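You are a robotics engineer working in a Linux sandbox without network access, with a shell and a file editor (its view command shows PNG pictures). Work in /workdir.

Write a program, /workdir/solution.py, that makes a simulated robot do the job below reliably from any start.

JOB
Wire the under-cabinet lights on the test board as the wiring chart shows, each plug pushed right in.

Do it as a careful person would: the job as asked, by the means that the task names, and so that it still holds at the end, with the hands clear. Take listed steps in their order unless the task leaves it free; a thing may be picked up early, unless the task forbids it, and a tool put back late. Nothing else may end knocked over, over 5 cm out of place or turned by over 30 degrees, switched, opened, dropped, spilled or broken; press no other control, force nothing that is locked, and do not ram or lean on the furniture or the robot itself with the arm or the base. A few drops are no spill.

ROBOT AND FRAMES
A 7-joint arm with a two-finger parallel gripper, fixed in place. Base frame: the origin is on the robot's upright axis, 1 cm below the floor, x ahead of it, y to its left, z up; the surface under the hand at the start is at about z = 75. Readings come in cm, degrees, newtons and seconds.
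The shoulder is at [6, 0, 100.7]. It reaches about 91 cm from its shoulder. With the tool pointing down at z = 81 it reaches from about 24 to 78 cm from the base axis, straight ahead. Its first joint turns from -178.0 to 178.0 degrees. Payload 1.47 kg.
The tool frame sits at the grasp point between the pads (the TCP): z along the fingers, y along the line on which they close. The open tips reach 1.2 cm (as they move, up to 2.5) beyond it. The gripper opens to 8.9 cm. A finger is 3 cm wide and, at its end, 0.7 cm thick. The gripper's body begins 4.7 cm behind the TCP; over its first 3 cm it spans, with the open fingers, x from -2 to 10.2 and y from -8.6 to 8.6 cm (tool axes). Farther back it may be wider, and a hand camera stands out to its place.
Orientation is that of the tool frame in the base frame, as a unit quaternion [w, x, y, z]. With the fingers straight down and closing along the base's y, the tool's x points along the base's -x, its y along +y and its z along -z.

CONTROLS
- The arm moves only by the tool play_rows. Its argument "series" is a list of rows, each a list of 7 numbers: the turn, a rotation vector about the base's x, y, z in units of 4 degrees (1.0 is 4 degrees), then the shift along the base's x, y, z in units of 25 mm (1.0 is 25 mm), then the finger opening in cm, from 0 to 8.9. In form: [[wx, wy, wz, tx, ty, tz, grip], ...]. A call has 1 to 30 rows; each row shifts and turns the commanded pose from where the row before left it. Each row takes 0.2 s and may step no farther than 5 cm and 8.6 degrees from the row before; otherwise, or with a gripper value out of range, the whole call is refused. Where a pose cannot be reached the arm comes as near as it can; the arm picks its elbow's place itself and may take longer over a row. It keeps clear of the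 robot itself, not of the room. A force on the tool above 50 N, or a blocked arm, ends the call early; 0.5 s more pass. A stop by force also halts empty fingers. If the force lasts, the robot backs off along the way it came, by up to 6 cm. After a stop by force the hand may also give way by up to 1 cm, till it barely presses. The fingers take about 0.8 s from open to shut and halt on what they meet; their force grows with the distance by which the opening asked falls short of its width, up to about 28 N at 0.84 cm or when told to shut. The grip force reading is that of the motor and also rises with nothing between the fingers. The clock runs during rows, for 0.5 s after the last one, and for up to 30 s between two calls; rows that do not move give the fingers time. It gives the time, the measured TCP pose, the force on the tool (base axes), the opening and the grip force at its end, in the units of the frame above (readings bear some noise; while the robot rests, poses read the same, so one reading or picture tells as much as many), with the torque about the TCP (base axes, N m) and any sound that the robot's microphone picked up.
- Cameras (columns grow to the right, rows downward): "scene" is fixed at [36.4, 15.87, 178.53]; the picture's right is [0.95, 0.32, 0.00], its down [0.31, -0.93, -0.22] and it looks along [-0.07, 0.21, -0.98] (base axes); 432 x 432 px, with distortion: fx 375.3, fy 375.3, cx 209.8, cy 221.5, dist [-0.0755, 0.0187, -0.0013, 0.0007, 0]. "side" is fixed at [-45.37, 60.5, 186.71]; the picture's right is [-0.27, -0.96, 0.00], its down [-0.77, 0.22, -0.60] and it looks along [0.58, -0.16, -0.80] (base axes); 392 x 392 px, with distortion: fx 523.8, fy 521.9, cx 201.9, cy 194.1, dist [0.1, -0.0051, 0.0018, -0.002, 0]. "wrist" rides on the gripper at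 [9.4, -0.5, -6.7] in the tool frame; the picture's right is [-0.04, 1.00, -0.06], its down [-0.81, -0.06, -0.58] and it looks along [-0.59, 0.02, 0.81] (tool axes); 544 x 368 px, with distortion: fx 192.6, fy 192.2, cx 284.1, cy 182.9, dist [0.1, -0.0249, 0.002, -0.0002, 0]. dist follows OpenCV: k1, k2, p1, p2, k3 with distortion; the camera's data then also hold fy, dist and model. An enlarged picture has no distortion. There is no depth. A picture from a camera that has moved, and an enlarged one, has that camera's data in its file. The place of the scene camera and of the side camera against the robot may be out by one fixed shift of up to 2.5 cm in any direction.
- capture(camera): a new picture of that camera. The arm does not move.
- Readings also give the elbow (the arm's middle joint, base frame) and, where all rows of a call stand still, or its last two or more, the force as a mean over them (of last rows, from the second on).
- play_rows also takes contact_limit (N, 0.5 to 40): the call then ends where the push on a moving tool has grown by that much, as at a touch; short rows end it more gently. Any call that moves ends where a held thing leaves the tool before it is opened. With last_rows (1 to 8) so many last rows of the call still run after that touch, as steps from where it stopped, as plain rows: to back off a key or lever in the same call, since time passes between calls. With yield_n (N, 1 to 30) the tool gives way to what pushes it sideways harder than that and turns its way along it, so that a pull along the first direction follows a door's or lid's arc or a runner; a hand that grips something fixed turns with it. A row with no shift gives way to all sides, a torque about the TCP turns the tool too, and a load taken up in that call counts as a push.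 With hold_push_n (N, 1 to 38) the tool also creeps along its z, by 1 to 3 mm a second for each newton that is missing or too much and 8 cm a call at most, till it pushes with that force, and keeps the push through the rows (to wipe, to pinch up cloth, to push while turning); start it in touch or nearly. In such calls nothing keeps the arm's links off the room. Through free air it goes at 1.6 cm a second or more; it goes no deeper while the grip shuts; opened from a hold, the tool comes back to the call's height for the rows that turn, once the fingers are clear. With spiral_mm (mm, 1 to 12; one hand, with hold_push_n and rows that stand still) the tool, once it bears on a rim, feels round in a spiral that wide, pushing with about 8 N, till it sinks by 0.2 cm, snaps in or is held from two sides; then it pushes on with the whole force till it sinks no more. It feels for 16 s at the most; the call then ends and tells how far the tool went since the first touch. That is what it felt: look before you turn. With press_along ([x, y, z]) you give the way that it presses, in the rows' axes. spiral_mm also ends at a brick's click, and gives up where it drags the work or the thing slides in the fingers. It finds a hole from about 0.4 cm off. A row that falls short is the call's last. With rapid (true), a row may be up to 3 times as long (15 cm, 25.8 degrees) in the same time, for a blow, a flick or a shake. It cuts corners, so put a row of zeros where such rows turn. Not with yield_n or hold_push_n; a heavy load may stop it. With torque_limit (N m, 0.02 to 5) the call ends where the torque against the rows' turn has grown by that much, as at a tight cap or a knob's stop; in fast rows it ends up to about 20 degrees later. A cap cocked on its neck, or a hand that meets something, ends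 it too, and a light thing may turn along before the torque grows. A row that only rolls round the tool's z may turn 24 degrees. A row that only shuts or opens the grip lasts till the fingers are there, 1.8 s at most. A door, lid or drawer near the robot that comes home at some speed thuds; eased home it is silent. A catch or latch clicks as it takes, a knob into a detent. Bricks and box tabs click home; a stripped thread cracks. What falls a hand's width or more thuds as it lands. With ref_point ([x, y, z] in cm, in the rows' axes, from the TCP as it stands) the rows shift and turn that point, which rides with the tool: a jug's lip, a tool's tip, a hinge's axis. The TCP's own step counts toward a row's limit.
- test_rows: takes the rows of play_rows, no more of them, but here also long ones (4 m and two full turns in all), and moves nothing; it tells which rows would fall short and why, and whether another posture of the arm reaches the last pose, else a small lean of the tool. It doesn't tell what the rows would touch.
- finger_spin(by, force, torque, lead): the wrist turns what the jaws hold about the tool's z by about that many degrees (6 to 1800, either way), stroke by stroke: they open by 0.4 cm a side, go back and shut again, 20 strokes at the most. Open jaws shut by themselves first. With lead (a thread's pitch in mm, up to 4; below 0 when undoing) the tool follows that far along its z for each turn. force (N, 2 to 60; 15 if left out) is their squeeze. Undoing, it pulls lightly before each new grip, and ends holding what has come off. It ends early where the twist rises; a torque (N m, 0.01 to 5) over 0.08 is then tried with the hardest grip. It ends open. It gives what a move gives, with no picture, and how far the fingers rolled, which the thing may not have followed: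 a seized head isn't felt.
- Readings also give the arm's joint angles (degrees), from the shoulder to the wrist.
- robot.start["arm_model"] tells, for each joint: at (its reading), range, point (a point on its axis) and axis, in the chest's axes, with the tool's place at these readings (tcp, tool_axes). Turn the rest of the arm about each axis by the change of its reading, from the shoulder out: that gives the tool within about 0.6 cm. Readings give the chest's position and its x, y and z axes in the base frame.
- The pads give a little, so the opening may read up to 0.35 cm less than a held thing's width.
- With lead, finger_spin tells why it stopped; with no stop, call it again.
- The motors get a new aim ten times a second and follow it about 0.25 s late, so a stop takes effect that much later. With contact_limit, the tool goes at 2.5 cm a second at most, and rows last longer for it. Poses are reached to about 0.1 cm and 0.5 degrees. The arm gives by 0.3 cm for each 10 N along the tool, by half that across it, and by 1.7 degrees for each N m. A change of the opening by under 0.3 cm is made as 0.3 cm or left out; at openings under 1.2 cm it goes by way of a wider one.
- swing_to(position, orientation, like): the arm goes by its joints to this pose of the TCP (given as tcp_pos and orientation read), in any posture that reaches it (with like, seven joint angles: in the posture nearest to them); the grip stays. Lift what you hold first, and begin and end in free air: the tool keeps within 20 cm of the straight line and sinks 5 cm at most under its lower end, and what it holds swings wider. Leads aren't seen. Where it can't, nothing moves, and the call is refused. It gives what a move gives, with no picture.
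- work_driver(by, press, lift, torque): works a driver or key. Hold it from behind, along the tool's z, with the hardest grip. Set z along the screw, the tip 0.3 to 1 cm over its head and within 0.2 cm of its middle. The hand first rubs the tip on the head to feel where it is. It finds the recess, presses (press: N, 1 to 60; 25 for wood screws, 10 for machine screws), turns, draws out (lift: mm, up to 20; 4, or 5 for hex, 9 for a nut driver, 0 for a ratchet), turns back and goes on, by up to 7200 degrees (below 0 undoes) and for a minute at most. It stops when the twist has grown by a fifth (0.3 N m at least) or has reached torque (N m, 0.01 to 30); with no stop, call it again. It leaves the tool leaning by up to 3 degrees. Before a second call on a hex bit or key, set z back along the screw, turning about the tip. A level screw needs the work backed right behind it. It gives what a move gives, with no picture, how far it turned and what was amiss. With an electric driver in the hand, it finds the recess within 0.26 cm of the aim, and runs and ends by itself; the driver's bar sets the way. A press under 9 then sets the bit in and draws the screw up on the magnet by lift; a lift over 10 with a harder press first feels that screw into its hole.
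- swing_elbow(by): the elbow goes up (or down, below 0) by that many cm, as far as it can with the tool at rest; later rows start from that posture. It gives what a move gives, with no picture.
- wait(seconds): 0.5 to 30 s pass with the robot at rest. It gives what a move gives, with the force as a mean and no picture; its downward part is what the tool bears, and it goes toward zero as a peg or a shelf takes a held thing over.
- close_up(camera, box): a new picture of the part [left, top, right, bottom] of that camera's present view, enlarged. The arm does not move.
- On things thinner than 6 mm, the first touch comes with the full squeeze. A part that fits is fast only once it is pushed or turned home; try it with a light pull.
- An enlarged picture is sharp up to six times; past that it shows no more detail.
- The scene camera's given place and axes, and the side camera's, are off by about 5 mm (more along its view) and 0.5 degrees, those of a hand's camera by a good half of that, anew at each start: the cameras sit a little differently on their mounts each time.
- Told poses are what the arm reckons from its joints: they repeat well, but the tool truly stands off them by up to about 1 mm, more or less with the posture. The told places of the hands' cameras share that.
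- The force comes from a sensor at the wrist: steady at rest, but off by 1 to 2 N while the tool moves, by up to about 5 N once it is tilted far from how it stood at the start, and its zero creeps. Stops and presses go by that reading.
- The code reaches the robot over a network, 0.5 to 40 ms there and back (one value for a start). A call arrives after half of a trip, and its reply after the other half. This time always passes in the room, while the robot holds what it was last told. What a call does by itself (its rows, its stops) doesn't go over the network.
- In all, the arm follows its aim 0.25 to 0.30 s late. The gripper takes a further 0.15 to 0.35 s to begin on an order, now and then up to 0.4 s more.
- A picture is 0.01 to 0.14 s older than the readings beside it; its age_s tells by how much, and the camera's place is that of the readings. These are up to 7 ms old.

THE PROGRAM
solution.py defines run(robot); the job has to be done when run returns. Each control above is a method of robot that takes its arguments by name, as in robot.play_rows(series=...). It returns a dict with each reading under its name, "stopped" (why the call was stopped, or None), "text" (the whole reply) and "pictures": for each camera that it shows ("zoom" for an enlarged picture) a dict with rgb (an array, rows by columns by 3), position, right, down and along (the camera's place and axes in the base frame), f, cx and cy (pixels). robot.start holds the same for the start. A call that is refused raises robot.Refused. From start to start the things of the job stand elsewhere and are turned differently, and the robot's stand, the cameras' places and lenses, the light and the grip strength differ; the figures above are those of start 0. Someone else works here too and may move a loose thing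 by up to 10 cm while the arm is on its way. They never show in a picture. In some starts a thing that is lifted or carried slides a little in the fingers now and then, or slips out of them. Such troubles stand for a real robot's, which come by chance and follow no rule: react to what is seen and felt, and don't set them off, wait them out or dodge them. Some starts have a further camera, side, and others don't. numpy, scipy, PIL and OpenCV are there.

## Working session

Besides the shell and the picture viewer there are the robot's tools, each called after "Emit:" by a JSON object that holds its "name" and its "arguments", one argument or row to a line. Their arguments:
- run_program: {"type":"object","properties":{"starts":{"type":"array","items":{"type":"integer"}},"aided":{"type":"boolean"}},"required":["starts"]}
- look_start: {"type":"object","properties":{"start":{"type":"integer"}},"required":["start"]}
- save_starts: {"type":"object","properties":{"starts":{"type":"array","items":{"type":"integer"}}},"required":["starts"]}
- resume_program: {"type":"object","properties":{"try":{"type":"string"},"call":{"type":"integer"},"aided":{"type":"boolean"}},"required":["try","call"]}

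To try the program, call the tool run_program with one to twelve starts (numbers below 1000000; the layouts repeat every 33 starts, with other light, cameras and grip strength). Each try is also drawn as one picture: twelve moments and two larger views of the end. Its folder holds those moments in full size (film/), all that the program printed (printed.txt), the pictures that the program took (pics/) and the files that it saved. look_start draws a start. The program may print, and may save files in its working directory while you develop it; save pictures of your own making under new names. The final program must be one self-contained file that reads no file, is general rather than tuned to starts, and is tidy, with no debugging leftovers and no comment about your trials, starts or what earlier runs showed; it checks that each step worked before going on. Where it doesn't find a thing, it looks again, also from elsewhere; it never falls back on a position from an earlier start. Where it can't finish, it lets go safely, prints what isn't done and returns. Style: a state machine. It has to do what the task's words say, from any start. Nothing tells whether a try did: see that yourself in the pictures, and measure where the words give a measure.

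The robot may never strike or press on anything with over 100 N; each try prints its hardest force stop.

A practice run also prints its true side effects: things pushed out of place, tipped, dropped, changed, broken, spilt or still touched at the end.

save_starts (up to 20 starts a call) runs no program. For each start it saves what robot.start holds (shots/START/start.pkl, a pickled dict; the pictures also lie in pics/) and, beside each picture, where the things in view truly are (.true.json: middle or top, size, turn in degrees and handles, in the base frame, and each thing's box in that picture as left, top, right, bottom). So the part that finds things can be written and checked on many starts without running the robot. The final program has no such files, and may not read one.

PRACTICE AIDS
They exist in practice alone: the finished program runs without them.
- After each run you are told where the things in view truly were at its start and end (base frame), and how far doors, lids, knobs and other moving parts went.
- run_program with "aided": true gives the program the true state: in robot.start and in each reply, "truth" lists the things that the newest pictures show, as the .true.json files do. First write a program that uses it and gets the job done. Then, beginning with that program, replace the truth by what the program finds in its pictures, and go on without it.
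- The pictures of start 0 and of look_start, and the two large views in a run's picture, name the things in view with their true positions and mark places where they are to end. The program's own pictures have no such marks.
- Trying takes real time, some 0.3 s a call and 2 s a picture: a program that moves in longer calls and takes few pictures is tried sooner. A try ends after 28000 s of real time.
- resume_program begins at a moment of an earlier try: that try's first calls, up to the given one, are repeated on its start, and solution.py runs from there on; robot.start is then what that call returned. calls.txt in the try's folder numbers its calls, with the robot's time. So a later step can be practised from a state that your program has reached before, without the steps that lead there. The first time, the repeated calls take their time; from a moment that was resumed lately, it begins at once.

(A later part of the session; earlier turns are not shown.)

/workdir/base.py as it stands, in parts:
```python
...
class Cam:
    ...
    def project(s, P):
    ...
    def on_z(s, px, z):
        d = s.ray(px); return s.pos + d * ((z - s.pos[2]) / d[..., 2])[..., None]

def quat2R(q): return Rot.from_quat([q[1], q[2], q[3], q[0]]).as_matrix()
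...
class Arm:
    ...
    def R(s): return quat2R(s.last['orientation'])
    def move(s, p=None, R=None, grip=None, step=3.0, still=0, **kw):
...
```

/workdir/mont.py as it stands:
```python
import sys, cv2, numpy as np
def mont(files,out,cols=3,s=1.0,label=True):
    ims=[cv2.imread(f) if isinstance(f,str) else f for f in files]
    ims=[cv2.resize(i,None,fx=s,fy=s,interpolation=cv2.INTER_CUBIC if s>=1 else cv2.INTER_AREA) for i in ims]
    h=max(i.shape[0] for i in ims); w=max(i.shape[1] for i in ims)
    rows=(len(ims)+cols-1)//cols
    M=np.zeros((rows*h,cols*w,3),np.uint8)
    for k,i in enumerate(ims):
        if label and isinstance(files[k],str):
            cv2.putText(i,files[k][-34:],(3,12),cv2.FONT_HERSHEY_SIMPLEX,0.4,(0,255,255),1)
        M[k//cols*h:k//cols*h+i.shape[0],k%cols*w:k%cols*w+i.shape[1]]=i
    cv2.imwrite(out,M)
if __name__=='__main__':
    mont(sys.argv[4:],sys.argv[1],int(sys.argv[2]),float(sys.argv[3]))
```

View /workdir/v/a.png

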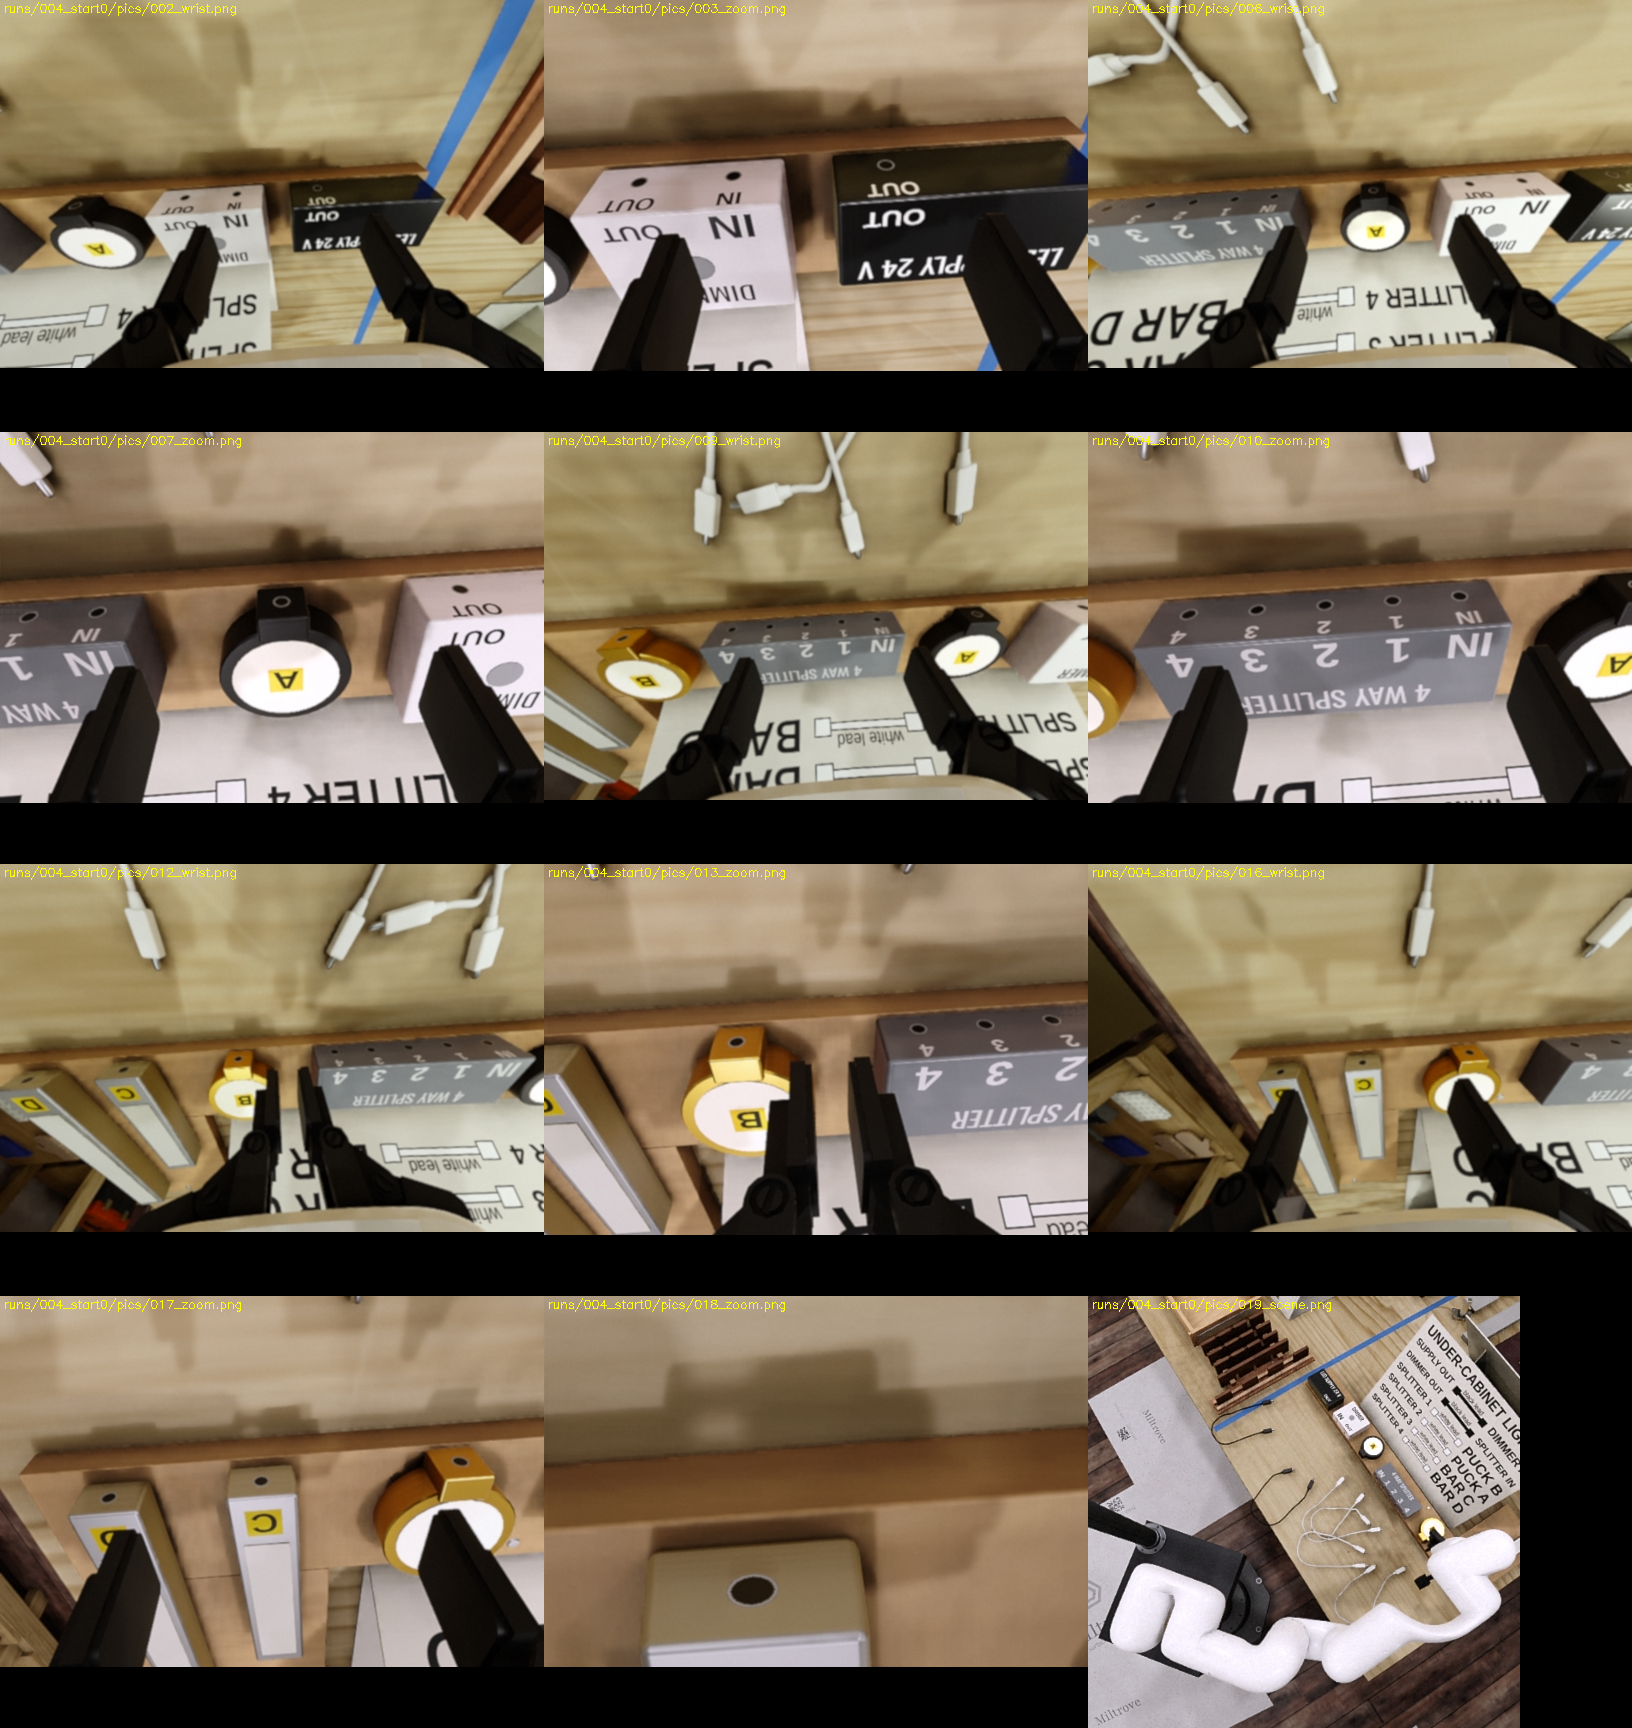

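View /workdir/runs/004_start0/film.png

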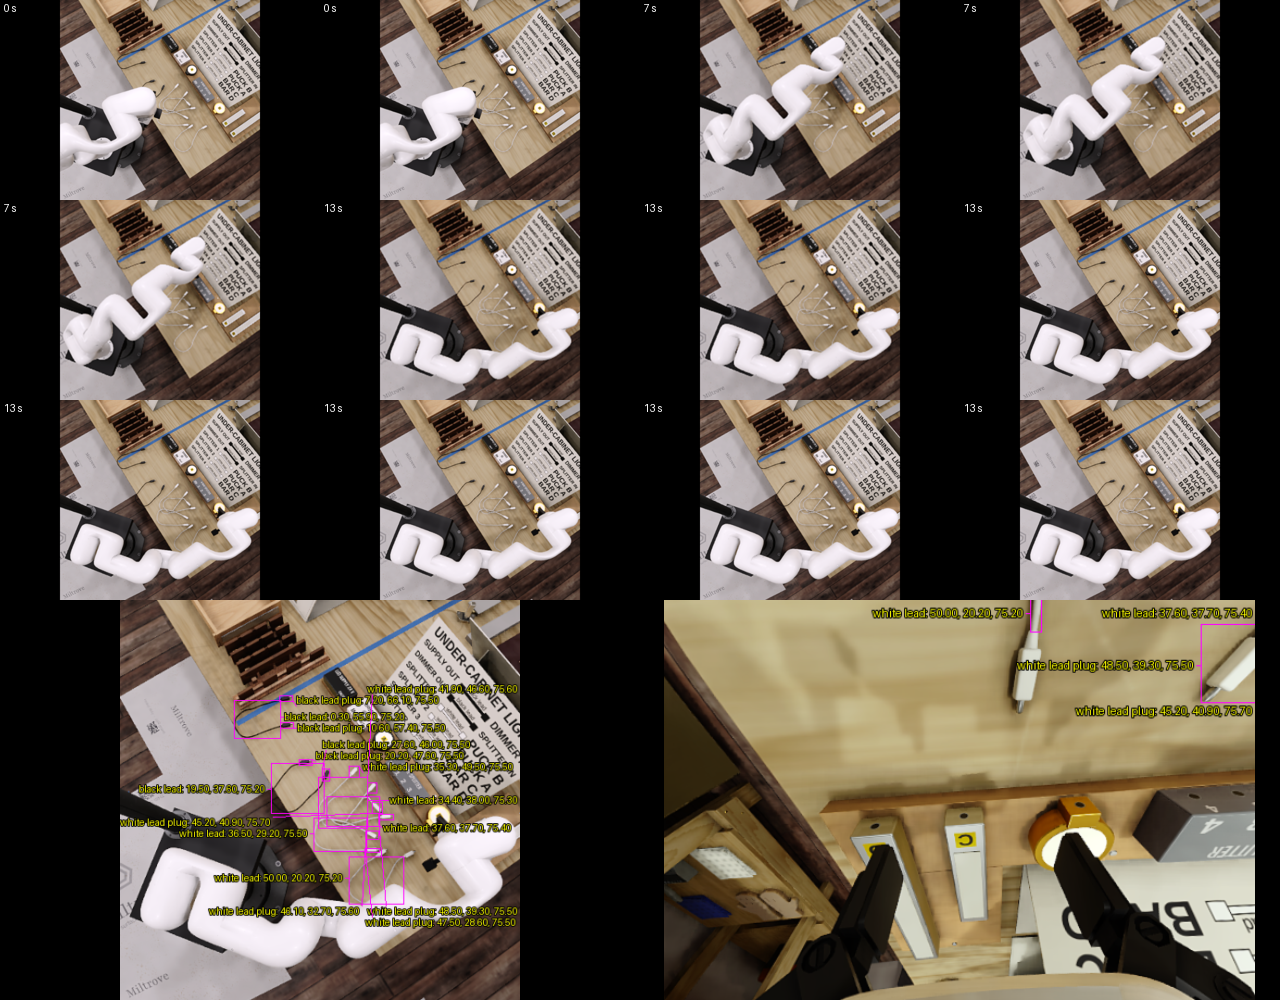

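```bash
cd /workdir && python3 -c "import torch" ; python3 -c "import sklearn"; python3 -c "import skimage"; python3 -c "import numba"; which gcc g++; pip list 2>/dev/null | head -30; python3 - <<'E'
from base import *
from mont import mont
rows=[]
S=list(range(42))+[66,99,132,1000,2000,3000]
for s in S:
    d=pickle.load(open(f'shots/{s}/start.pkl','rb'))
    c=Cam(d['pictures']['wrist']);R=quat2R(d['orientation'])
    rows.append([*(R.T@(c.pos-d['tcp_pos'])),*(R.T@c.R[2]),*(R.T@c.R[0]),c.K[0,0],*c.dist[:2],*d['joint angles']])
rows=np.array(rows);np.set_printoptions(precision=2,suppress=True,linewidth=200)
print(rows.min(0));print(rows.max(0));print(rows.mean(0))
mont([f'shots/{s}/pics/000_wrist.png' for s in S],'v/a.png',8,0.42,label=False)
E
```

```text
[   8.39   -0.38   -6.91   -0.59   -0.07    0.81   -0.1     0.99   -0.1   166.2     0.06   -0.04  -35.6   -54.2   -69.5    85.8   -36.7    70.5  -149.1 ]
[  9.61   0.73  -6.23  -0.44   0.07   0.9    0.09   1.     0.1  235.9    0.1   -0.   104.7    4.7   18.   135.5    8.7   97.1  160.1 ]
[   8.97    0.13   -6.57   -0.52   -0.      0.85   -0.      1.      0.    198.19    0.09   -0.02   63.39  -16.6   -12.34  112.     -7.43   81.74 -119.45]Traceback (most recent call last):
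  File "<string>", line 1, in <module>
    import torch
ModuleNotFoundError: No module named 'torch'
Traceback (most recent call last):
  File "<string>", line 1, in <module>
    import sklearn
ModuleNotFoundError: No module named 'sklearn'
Traceback (most recent call last):
  File "<string>", line 1, in <module>
    import skimage
ModuleNotFoundError: No module named 'skimage'
Traceback (most recent call last):
  File "<string>", line 1, in <module>
    import numba
ModuleNotFoundError: No module named 'numba'
which: no gcc in (/usr/local/sbin:/usr/local/bin:/usr/sbin:/usr/bin:/sbin:/bin)
which: no g++ in (/usr/local/sbin:/usr/local/bin:/usr/sbin:/usr/bin:/sbin:/bin)
```

View /workdir/v/a.png

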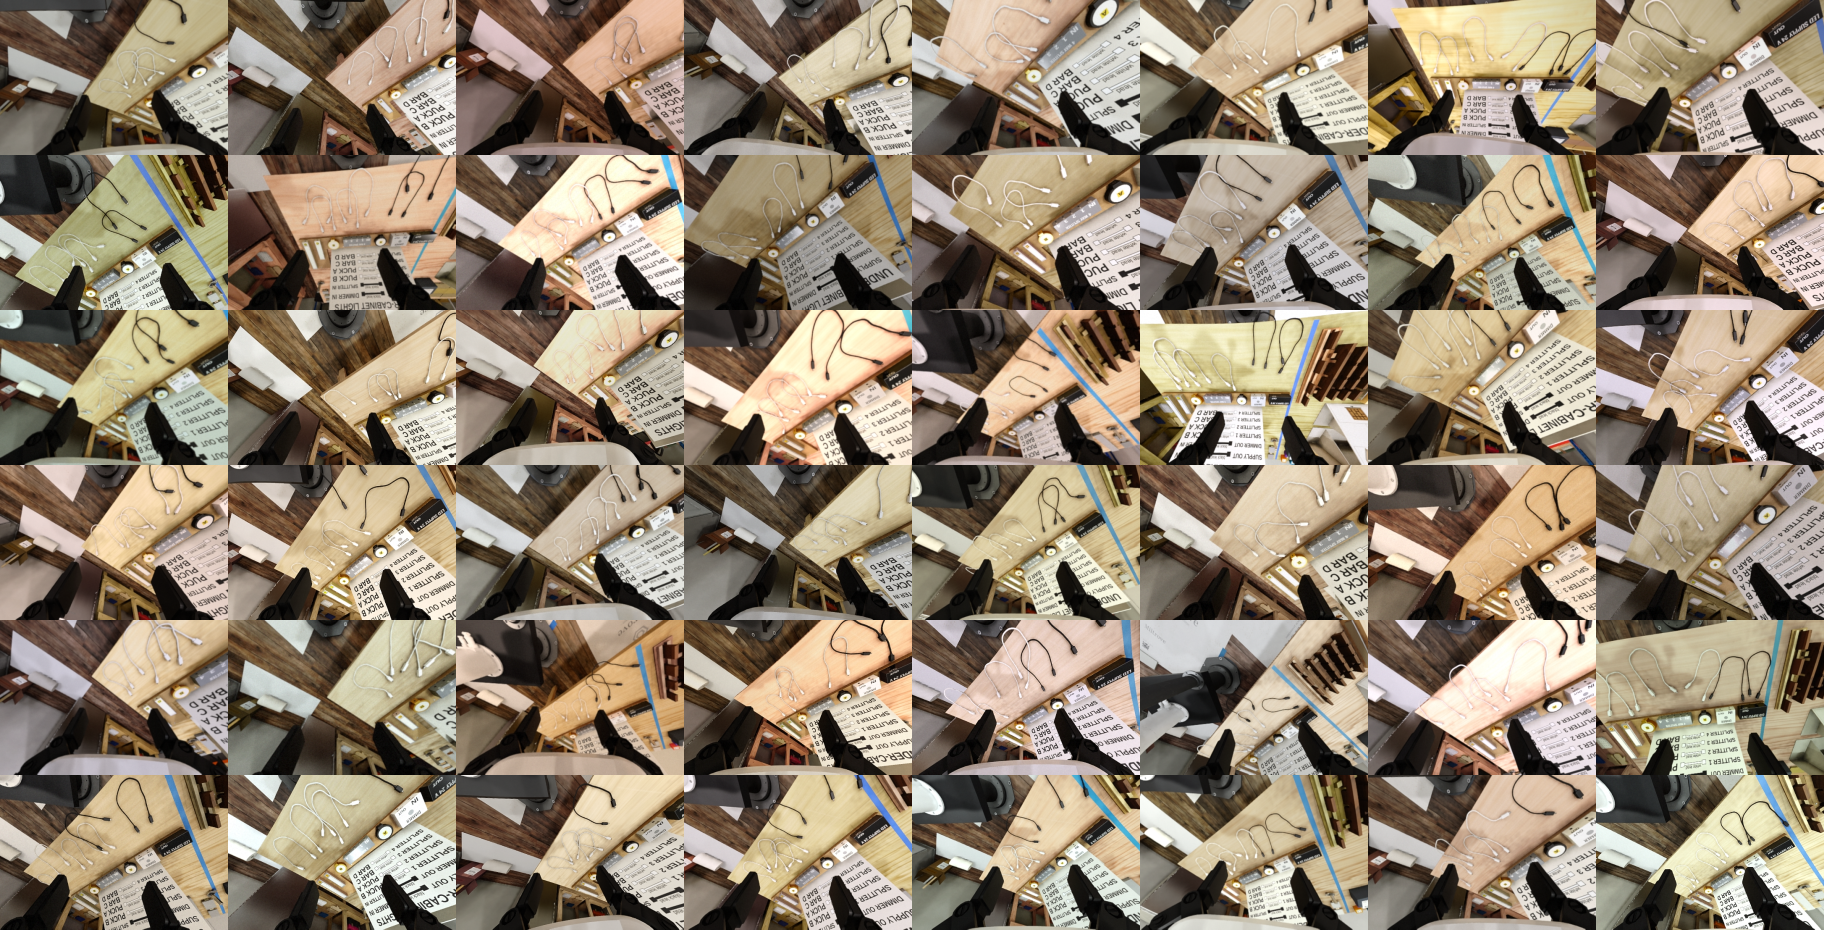

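```bash
cd /workdir && python3 - <<'E'
from base import *
d=pickle.load(open('shots/2/start.pkl','rb'))
c=Cam(d['pictures']['scene'])
z=73.15+3.6
A=c.on_z(np.array([1462-1210,190])/1.4,z);B=c.on_z(np.array([1626-1210,183])/1.4,z)
print(A,B,np.linalg.norm(B-A))
u=(B-A)/np.linalg.norm(B-A); v=np.array([-u[1],u[0],0])
U,V=np.meshgrid(np.arange(-40,60,1/16),np.arange(25,-45,-1/16))
P=A+U[...,None]*u+V[...,None]*v
m=c.project(P).astype(np.float32)
im=cv2.remap(c.rgb[...,::-1].copy(),m[...,0],m[...,1],cv2.INTER_CUBIC)
for x in range(-40,60,5):
    cv2.line(im,((x+40)*16,0),((x+40)*16,2000),(255,0,255),1); cv2.putText(im,str(x),((x+40)*16+2,560),0,0.4,(0,0,0))
for y in range(25,-45,-5):
    cv2.line(im,(0,(25-y)*16),(2000,(25-y)*16),(255,0,255),1); cv2.putText(im,str(y),(1500,(25-y)*16-2),0,0.4,(0,255,255))
cv2.imwrite('v/a.png',im)
E
```

```text
[40.99260262 64.04955884 76.75      ] [59.85560588 42.86900314 76.75      ] 28.362454616839358
```

View /workdir/v/a.png

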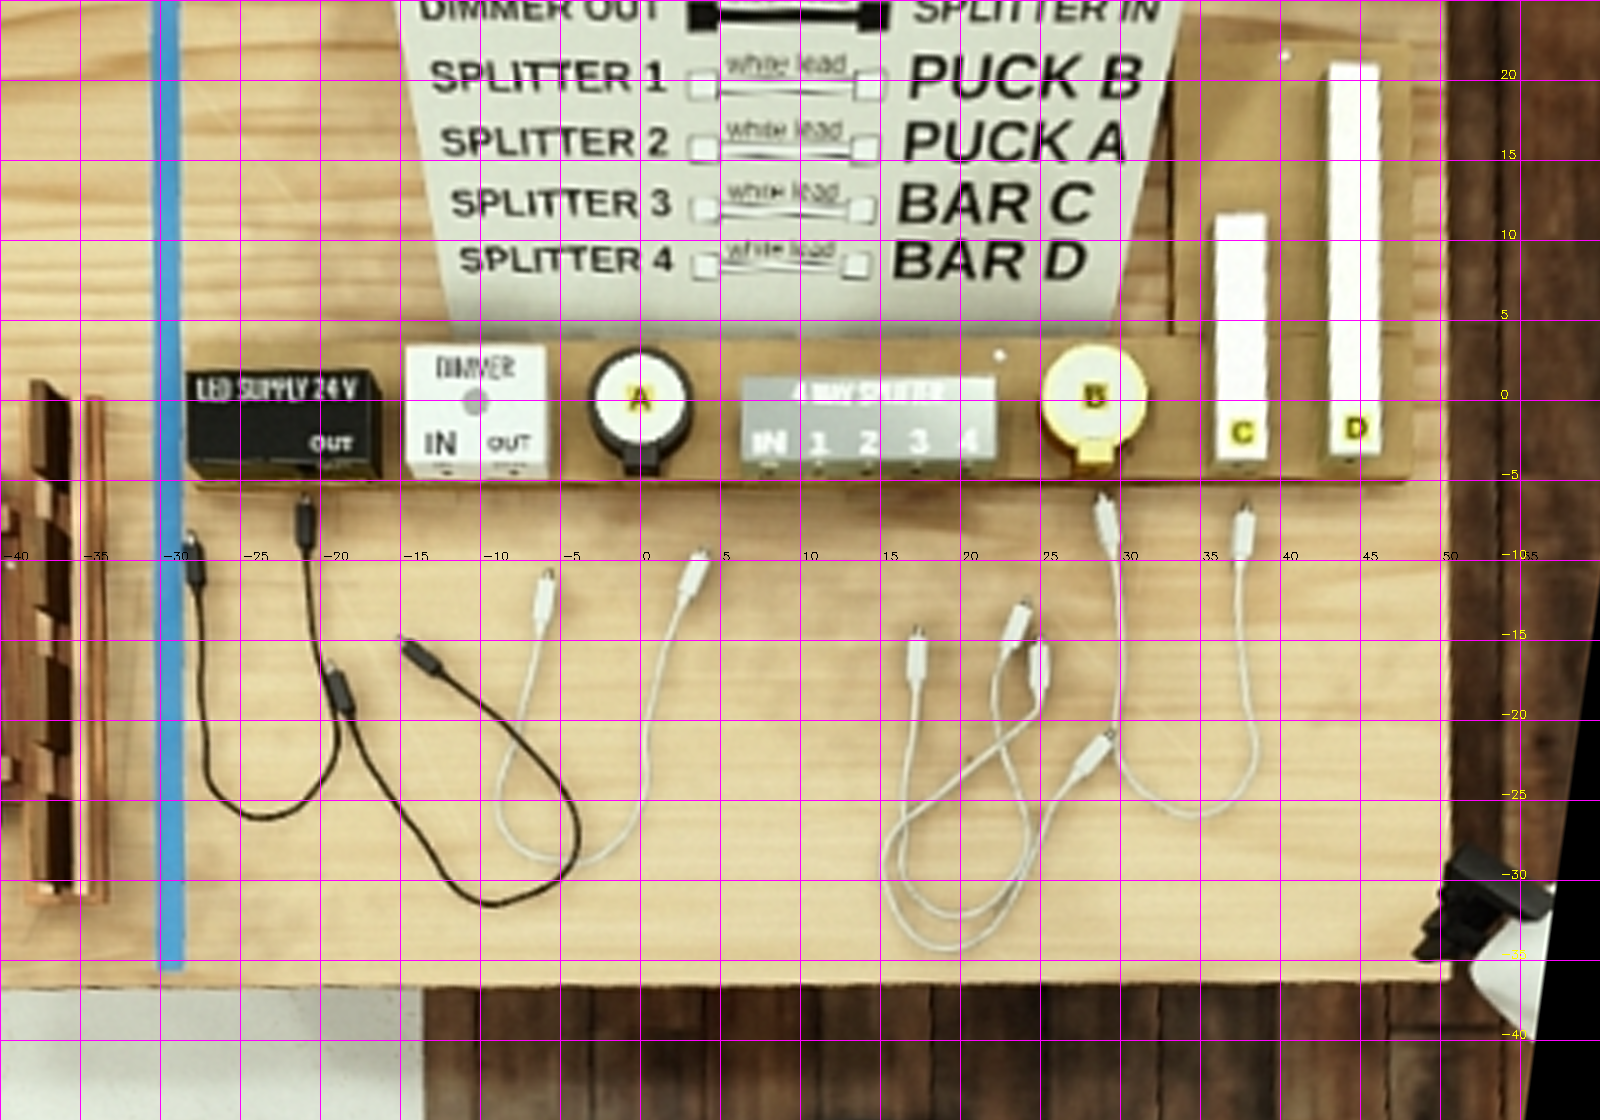

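```bash
cd /workdir && cat > board.py <<'E'
from base import *
# name: (middle along the board from puck A, shapes seen from above: (kind, u, v, half-width, half-depth, blue level))
PARTS = {
 'supply': (-22.3, [('box',0,2.8,5.7,2.8,0.05)]),
 'dimmer': (-10.3, [('box',0,3.6,4.4,3.6,1.0)]),
 'A': (0.0, [('disc',0,3.9,3.3,3.3,0.05),('disc',0,3.9,2.6,2.6,1.0),('box',0,3.9,.8,.8,.15)]),
 'splitter': (14.3, [('box',0,2.6,8,2.6,.7)]),
 'B': (28.4, [('disc',0,3.9,2.6,2.6,1.0),('box',0,3.9,.8,.8,.15)]),
 'C': (37.5, [('box',0,7.6,1.6,7.6,1.0),('box',0,1.8,.9,.9,.15)]),
 'D': (44.7, [('box',0,12.2,1.6,12.2,1.0),('box',0,1.8,.9,.9,.15)]),
}
def part_template(shapes, res):
    _,u,v,a,b,_=shapes[0]
    nu,nv=int(round((a+1.3)/res)),int(round((b+1.0)/res))
    k=4
    U,V=np.meshgrid((np.arange((2*nu+1)*k)-((2*nu+1)*k-1)/2)*res/k,(np.arange((2*nv+1)*k)-((2*nv+1)*k-1)/2)*res/k+v)
    T=np.full(U.shape,0.3,np.float32)
    for kind,uu,vv,a,b,l in shapes:
        T[(np.hypot(U-uu,V-vv)<a) if kind=='disc' else (abs(U-uu)<a)&(abs(V-vv)<b)]=l
    return cv2.GaussianBlur(cv2.resize(T,None,fx=1/k,fy=1/k,interpolation=cv2.INTER_AREA),(0,0),0.6),v
def find_board(cam,z=77.7):
    res=0.5
    blue=cv2.GaussianBlur(cam.rgb[...,2].astype(np.float32),(0,0),0.8)
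    g=np.arange(-120,120,res);X,Y=np.meshgrid(g,g)
    m=cam.project(np.dstack([X,Y,np.full(X.shape,z)])).astype(np.float32)
    top=cv2.remap(blue,m[...,0],m[...,1],cv2.INTER_LINEAR,borderValue=100)+np.random.default_rng(0).normal(0,3,X.shape).astype(np.float32)
    us,vs=np.arange(-90,90,res),np.arange(30,120,res);U,V=np.meshgrid(us,vs)
    temps={n:part_template(sh,res) for n,(u,sh) in PARTS.items()}
    best=(-9,)
    for yaw in np.arange(-120,120,2.):
        c,s=np.cos(np.radians(yaw)),np.sin(np.radians(yaw))
        im=cv2.remap(top,((U*s+V*c+120)/res).astype(np.float32),((-U*c+V*s+120)/res).astype(np.float32),cv2.INTER_LINEAR,borderMode=cv2.BORDER_REFLECT)
        maps={};tot=0
        for n,(T,v) in temps.items():
            h,w=T.shape
            r=cv2.copyMakeBorder(cv2.matchTemplate(im,T,cv2.TM_CCOEFF_NORMED),h//2,h//2,w//2,w//2,cv2.BORDER_CONSTANT)
            r=cv2.warpAffine(r,np.array([[1,0,-PARTS[n][0]/res],[0,1,-v/res]]),r.shape[::-1])
            maps[n]=r; tot=tot+np.maximum(cv2.dilate(r,np.ones((3,7))),0.3)
        i,j=np.unravel_index(tot.argmax(),tot.shape)
        if tot[i,j]>best[0]:
            pts=[]
            for n,r in maps.items():
                w=r[max(i-2,0):i+3,max(j-4,0):j+5];a,b=np.unravel_index(w.argmax(),w.shape)
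                u,v=us[max(j-4,0)+b]+PARTS[n][0],vs[max(i-2,0)+a]
                pts.append((PARTS[n][0],u*s+v*c,-u*c+v*s,w.max()))
            best=(tot[i,j],np.array(pts))
    sc,pts=best
    ok=pts[:,3]>0.55
    co=np.polyfit(pts[ok,0],pts[ok,1:3],1)
    return sc,co[1],co[0],pts
if __name__=='__main__':
    from mont import mont
    import json
    np.set_printoptions(precision=2,suppress=True,linewidth=200)
    ims=[];out={}
    for s in list(range(42))+[66,99,132,1000,2000,3000]:
        d=pickle.load(open(f'shots/{s}/start.pkl','rb'));c=Cam(d['pictures']['scene'])
        t=time.time();sc,o,u,pts=find_board(c);k=np.linalg.norm(u);u=u/k;v=np.array([-u[1],u[0]])
        out[s]=(o,u,k)
        print(s,round(sc,2),round(k,3),'yaw %.0f'%np.degrees(np.arctan2(v[1],v[0])),'shoulder uv',np.array([([6,0]-o)@u,([6,0]-o)@v]),pts[:,3],'%.1f'%(time.time()-t))
        U,V=np.meshgrid(np.arange(-40,60,1/3),np.arange(15,-42,-1/3))
        P=np.dstack([o[0]+U*u[0]+V*v[0],o[1]+U*u[1]+V*v[1],U*0+76])
        m=c.project(P).astype(np.float32);ims.append(cv2.remap(c.rgb[...,::-1].copy(),m[...,0],m[...,1],cv2.INTER_LINEAR))
    mont(ims,'v/a.png',6);pickle.dump(out,open('boards.pkl','wb'))
E
python3 board.py
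```

```text
0 5.83 1.015 yaw 52 shoulder uv [ 10.24 -68.89] [0.62 0.86 0.89 0.8  0.85 0.95 0.85] 1.2
1 5.87 0.991 yaw 44 shoulder uv [ 22.1  -69.02] [0.66 0.86 0.85 0.87 0.82 0.95 0.9 ] 1.4
2 5.94 0.986 yaw 43 shoulder uv [ 22.85 -64.66] [0.68 0.88 0.88 0.9  0.82 0.96 0.93] 1.9
3 5.98 1.007 yaw 42 shoulder uv [  8.58 -67.48] [0.69 0.84 0.85 0.91 0.85 0.96 0.91] 1.3
4 4.51 1.0 yaw 46 shoulder uv [ 20.17 -57.28] [0.66 0.83 0.85 0.89 0.64 0.37 0.27] 1.2
5 5.71 0.991 yaw 40 shoulder uv [  6.07 -59.63] [0.52 0.93 0.92 0.9  0.91 0.91 0.7 ] 1.2
6 5.84 1.001 yaw 4 shoulder uv [ 16.13 -53.83] [0.09 0.93 0.89 0.9  0.93 0.96 0.92] 1.2
7 5.36 1.005 yaw 44 shoulder uv [ 11.57 -58.05] [-0.    0.73  0.83  0.83  0.88  0.93  0.87] 1.2
8 5.85 0.995 yaw 42 shoulder uv [ 11.05 -58.4 ] [0.59 0.86 0.89 0.84 0.87 0.94 0.87] 1.2
9 5.57 1.001 yaw 4 shoulder uv [  9.92 -53.75] [0.5  0.86 0.88 0.89 0.93 0.95 0.61] 1.2
10 5.76 0.998 yaw 39 shoulder uv [ 11.29 -67.07] [0.62 0.83 0.83 0.82 0.89 0.94 0.88] 1.4
11 5.79 1.027 yaw 42 shoulder uv [ 10.29 -56.7 ] [-0.18  0.94  0.89  0.91  0.92  0.95  0.88] 1.7
12 5.61 0.997 yaw 44 shoulder uv [ 18.52 -67.87] [0.63 0.89 0.87 0.93 0.89 0.79 0.69] 1.2
13 5.75 0.984 yaw 49 shoulder uv [ 19.77 -55.27] [-0.08  0.94  0.91  0.83  0.95  0.93  0.9 ] 1.3
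14 5.39 0.984 yaw 44 shoulder uv [ 10.78 -55.68] [0.34 0.64 0.87 0.88 0.81 0.95 0.92] 1.7
15 5.92 0.991 yaw 49 shoulder uv [  3.29 -57.32] [0.7  0.88 0.84 0.87 0.89 0.93 0.84] 1.3
16 5.86 0.992 yaw 53 shoulder uv [ 13.3  -63.03] [0.63 0.86 0.87 0.89 0.88 0.93 0.89] 1.3
17 5.87 0.981 yaw 39 shoulder uv [ 10.01 -64.87] [0.66 0.86 0.9  0.88 0.85 0.96 0.79] 1.2
18 5.97 0.983 yaw 49 shoulder uv [ 22.02 -63.28] [0.71 0.86 0.87 0.87 0.86 0.94 0.89] 1.2
19 5.69 0.999 yaw 45 shoulder uv [ 17.87 -64.29] [0.46 0.88 0.88 0.87 0.9  0.92 0.85] 1.3
20 5.58 1.01 yaw 49 shoulder uv [  9.08 -66.57] [0.53 0.81 0.83 0.89 0.8  0.93 0.89] 1.3
21 5.82 0.992 yaw 3 shoulder uv [  1.11 -51.97] [0.5  0.89 0.88 0.86 0.9  0.93 0.91] 1.2
22 5.64 0.989 yaw 50 shoulder uv [ 10.6  -57.83] [0.06 0.94 0.9  0.91 0.92 0.94 0.73] 1.3
23 5.74 1.0 yaw 52 shoulder uv [ 12.77 -64.61] [0.11 0.92 0.88 0.88 0.9  0.95 0.91] 1.5
24 6.05 0.995 yaw 52 shoulder uv [  3.51 -55.43] [0.66 0.87 0.89 0.93 0.88 0.94 0.89] 1.5
25 5.9 0.996 yaw 48 shoulder uv [  8.31 -65.07] [0.53 0.86 0.87 0.9  0.87 0.97 0.92] 1.5
26 5.8 0.995 yaw 43 shoulder uv [  9.79 -65.79] [0.59 0.82 0.83 0.93 0.88 0.92 0.87] 1.3
27 6.06 1.01 yaw 48 shoulder uv [  9.61 -66.36] [0.73 0.89 0.89 0.87 0.87 0.96 0.89] 1.5
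28 5.73 1.006 yaw 48 shoulder uv [ 20.53 -64.68] [0.62 0.8  0.84 0.85 0.84 0.93 0.9 ] 1.4
29 6.0 0.992 yaw 50 shoulder uv [ 17.25 -66.29] [0.65 0.87 0.88 0.94 0.86 0.96 0.88] 1.3
30 5.95 0.992 yaw 45 shoulder uv [ 12.84 -67.98] [0.64 0.91 0.85 0.87 0.91 0.96 0.89] 1.4
31 5.8 0.99 yaw 48 shoulder uv [  9.09 -59.99] [-0.3   0.93  0.91  0.88  0.93  0.95  0.9 ] 1.3
32 5.65 0.988 yaw 47 shoulder uv [  9.1 -55.6] [0.56 0.8  0.78 0.89 0.76 0.96 0.92] 1.2
33 6.1 0.995 yaw 52 shoulder uv [ 10.8  -66.53] [0.72 0.88 0.89 0.9  0.85 0.97 0.92] 1.2
34 5.92 1.007 yaw 44 shoulder uv [ 19.93 -66.51] [0.65 0.87 0.87 0.89 0.88 0.95 0.89] 1.2
35 5.96 0.977 yaw 43 shoulder uv [ 22.26 -63.16] [0.66 0.9  0.88 0.86 0.87 0.94 0.87] 1.2
36 5.73 0.996 yaw 42 shoulder uv [  9.58 -67.84] [0.45 0.86 0.85 0.85 0.91 0.94 0.91] 1.2
37 5.53 1.005 yaw 45 shoulder uv [ 25.21 -55.89] [0.61 0.8  0.82 0.86 0.86 0.94 0.72] 1.2
38 5.93 0.977 yaw 41 shoulder uv [  5.98 -59.6 ] [0.7  0.9  0.92 0.85 0.92 0.92 0.77] 1.2
39 5.58 0.996 yaw 4 shoulder uv [ 16.29 -53.45] [0.32 0.91 0.91 0.89 0.92 0.96 0.69] 1.2
40 5.54 1.019 yaw 44 shoulder uv [ 10.22 -58.87] [0.55 0.75 0.78 0.85 0.85 0.93 0.87] 1.2
41 5.81 0.99 yaw 41 shoulder uv [ 14.29 -56.65] [-0.16  0.93  0.92  0.88  0.92  0.96  0.91] 1.2
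66 5.99 1.004 yaw 52 shoulder uv [ 10.2  -64.03] [0.69 0.89 0.85 0.89 0.9  0.94 0.87] 1.8
99 5.8 1.011 yaw 52 shoulder uv [ 10.01 -65.6 ] [0.28 0.93 0.92 0.86 0.91 0.97 0.92] 1.3
132 5.96 0.991 yaw 52 shoulder uv [ 12.53 -65.45] [0.62 0.88 0.9  0.81 0.9  0.94 0.91] 1.2
1000 5.76 1.0 yaw 39 shoulder uv [ 12.56 -67.49] [0.59 0.84 0.88 0.85 0.84 0.92 0.88] 1.2
2000 5.88 0.986 yaw 51 shoulder uv [  9.43 -63.42] [0.61 0.87 0.85 0.9  0.81 0.96 0.91] 1.2
3000 6.08 0.981 yaw 45 shoulder uv [ 12.62 -66.47] [0.73 0.9  0.91 0.83 0.89 0.96 0.91] 1.2
```

View /workdir/v/a.png

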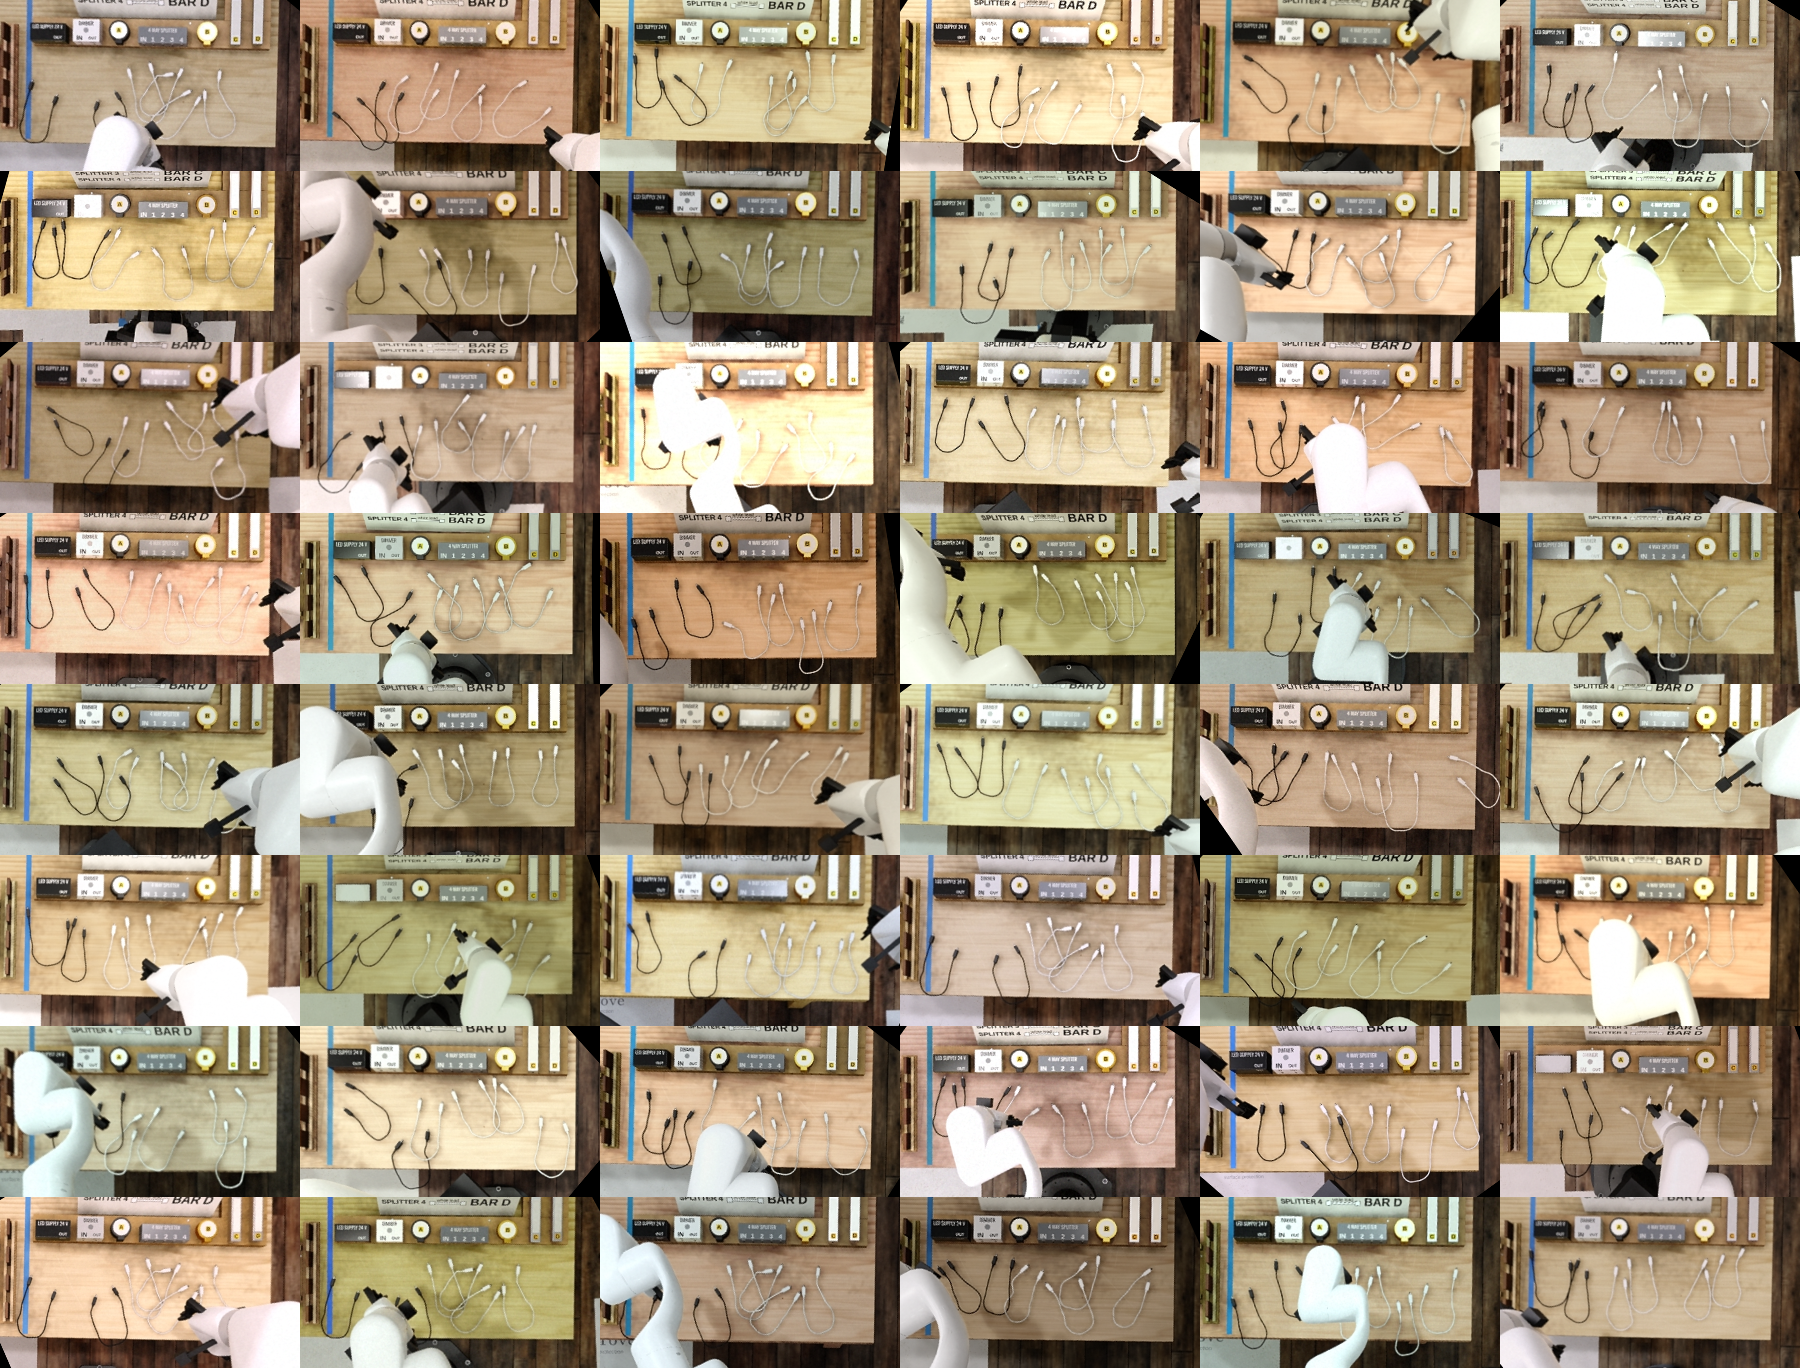

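```bash
cd /workdir && cat >> base.py <<'E'

def tool(yaw, pitch=0.0):
    """camera side of the hand toward yaw; the fingers lean that way by pitch"""
    a = np.radians(yaw); f = np.array([np.cos(a), np.sin(a), 0]); up = np.array([0, 0, 1.])
    p = np.radians(pitch)
    z = -up * np.cos(p) + f * np.sin(p); x = f * np.cos(p) + up * np.sin(p)
    return np.c_[x, np.cross(z, x), z]
E
mk() { (cat base.py; sed -n '2,/^if __name__/p' board.py | sed '$d'; cat $1) > solution.py; }; declare -f mk > mk.sh
cat > e2.py <<'E'

def run(robot):
    arm = Arm(robot)
    sc,o,u,pts=find_board(Cam(robot.start['pictures']['scene']))
    u=np.r_[u/np.linalg.norm(u),0]; v=np.array([-u[1],u[0],0]); yaw=np.degrees(np.arctan2(v[1],v[0])); o=np.r_[o,74.1]
    W=lambda a,b,c: o+a*u+b*v+np.array([0,0,c])
    w0=Cam(robot.start['pictures']['wrist']); off=arm.R.T@(w0.pos-arm.p); Rc=w0.R@arm.R
    out=[]
    def keep(r,tag):
        for k,p in r['pictures'].items():
            out.append(dict(p,tag=tag,tcp=arm.p,R=arm.R,truth=r.get('truth')))
    def zoom(P,z,tag):
        w0.pos=arm.p+arm.R@off; w0.R=Rc@arm.R.T
        x,y=w0.project(P); a,b=272/z,184/z
        x=np.clip(x,a,544-a);y=np.clip(y,b,368-b)
        keep(robot.close_up(camera='wrist',box=[int(x-a),int(y-b),int(x+a),int(y+b)]),tag)
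    def look(P,R):
        r=arm.move(P-R@off,R,grip=3,step=4.5)
        print(np.round(arm.p-(P-R@off),2),r['joint angles'],r['stopped'])
    for uu in (-12,26):
        look(W(uu,-19,40),tool(yaw,14))
        keep(robot.capture(camera='wrist'),'full')
        for du in (-13,13):
            for vv in (-9,-27): zoom(W(uu+du,vv,0),3.5,'lead')
    look(W(10,-19,40),tool(yaw,40))
    keep(robot.capture(camera='wrist'),'chartfull')
    zoom(W(10,15,12),2,'chart')
    for uu,vv,dy,pt,hs in [(-13,-12,0,45,[-16,-8]),(-5,-10,20,40,[-16,-8,0]),(6,-9,-30,35,[0,8,16]),(20,-9,30,35,[10,18,28]),(30,-10,-20,40,[20,28,41]),(38,-12,0,45,[30,41])]:
        look(W(uu,vv,17),tool(yaw+dy,pt))
        for h in hs: zoom(W(h,0,2.2),4,'sock')
    pickle.dump(dict(pics=out,o=o,u=u),open('out.pkl','wb'))
E
mk e2.py
```

```text
(no output)
```

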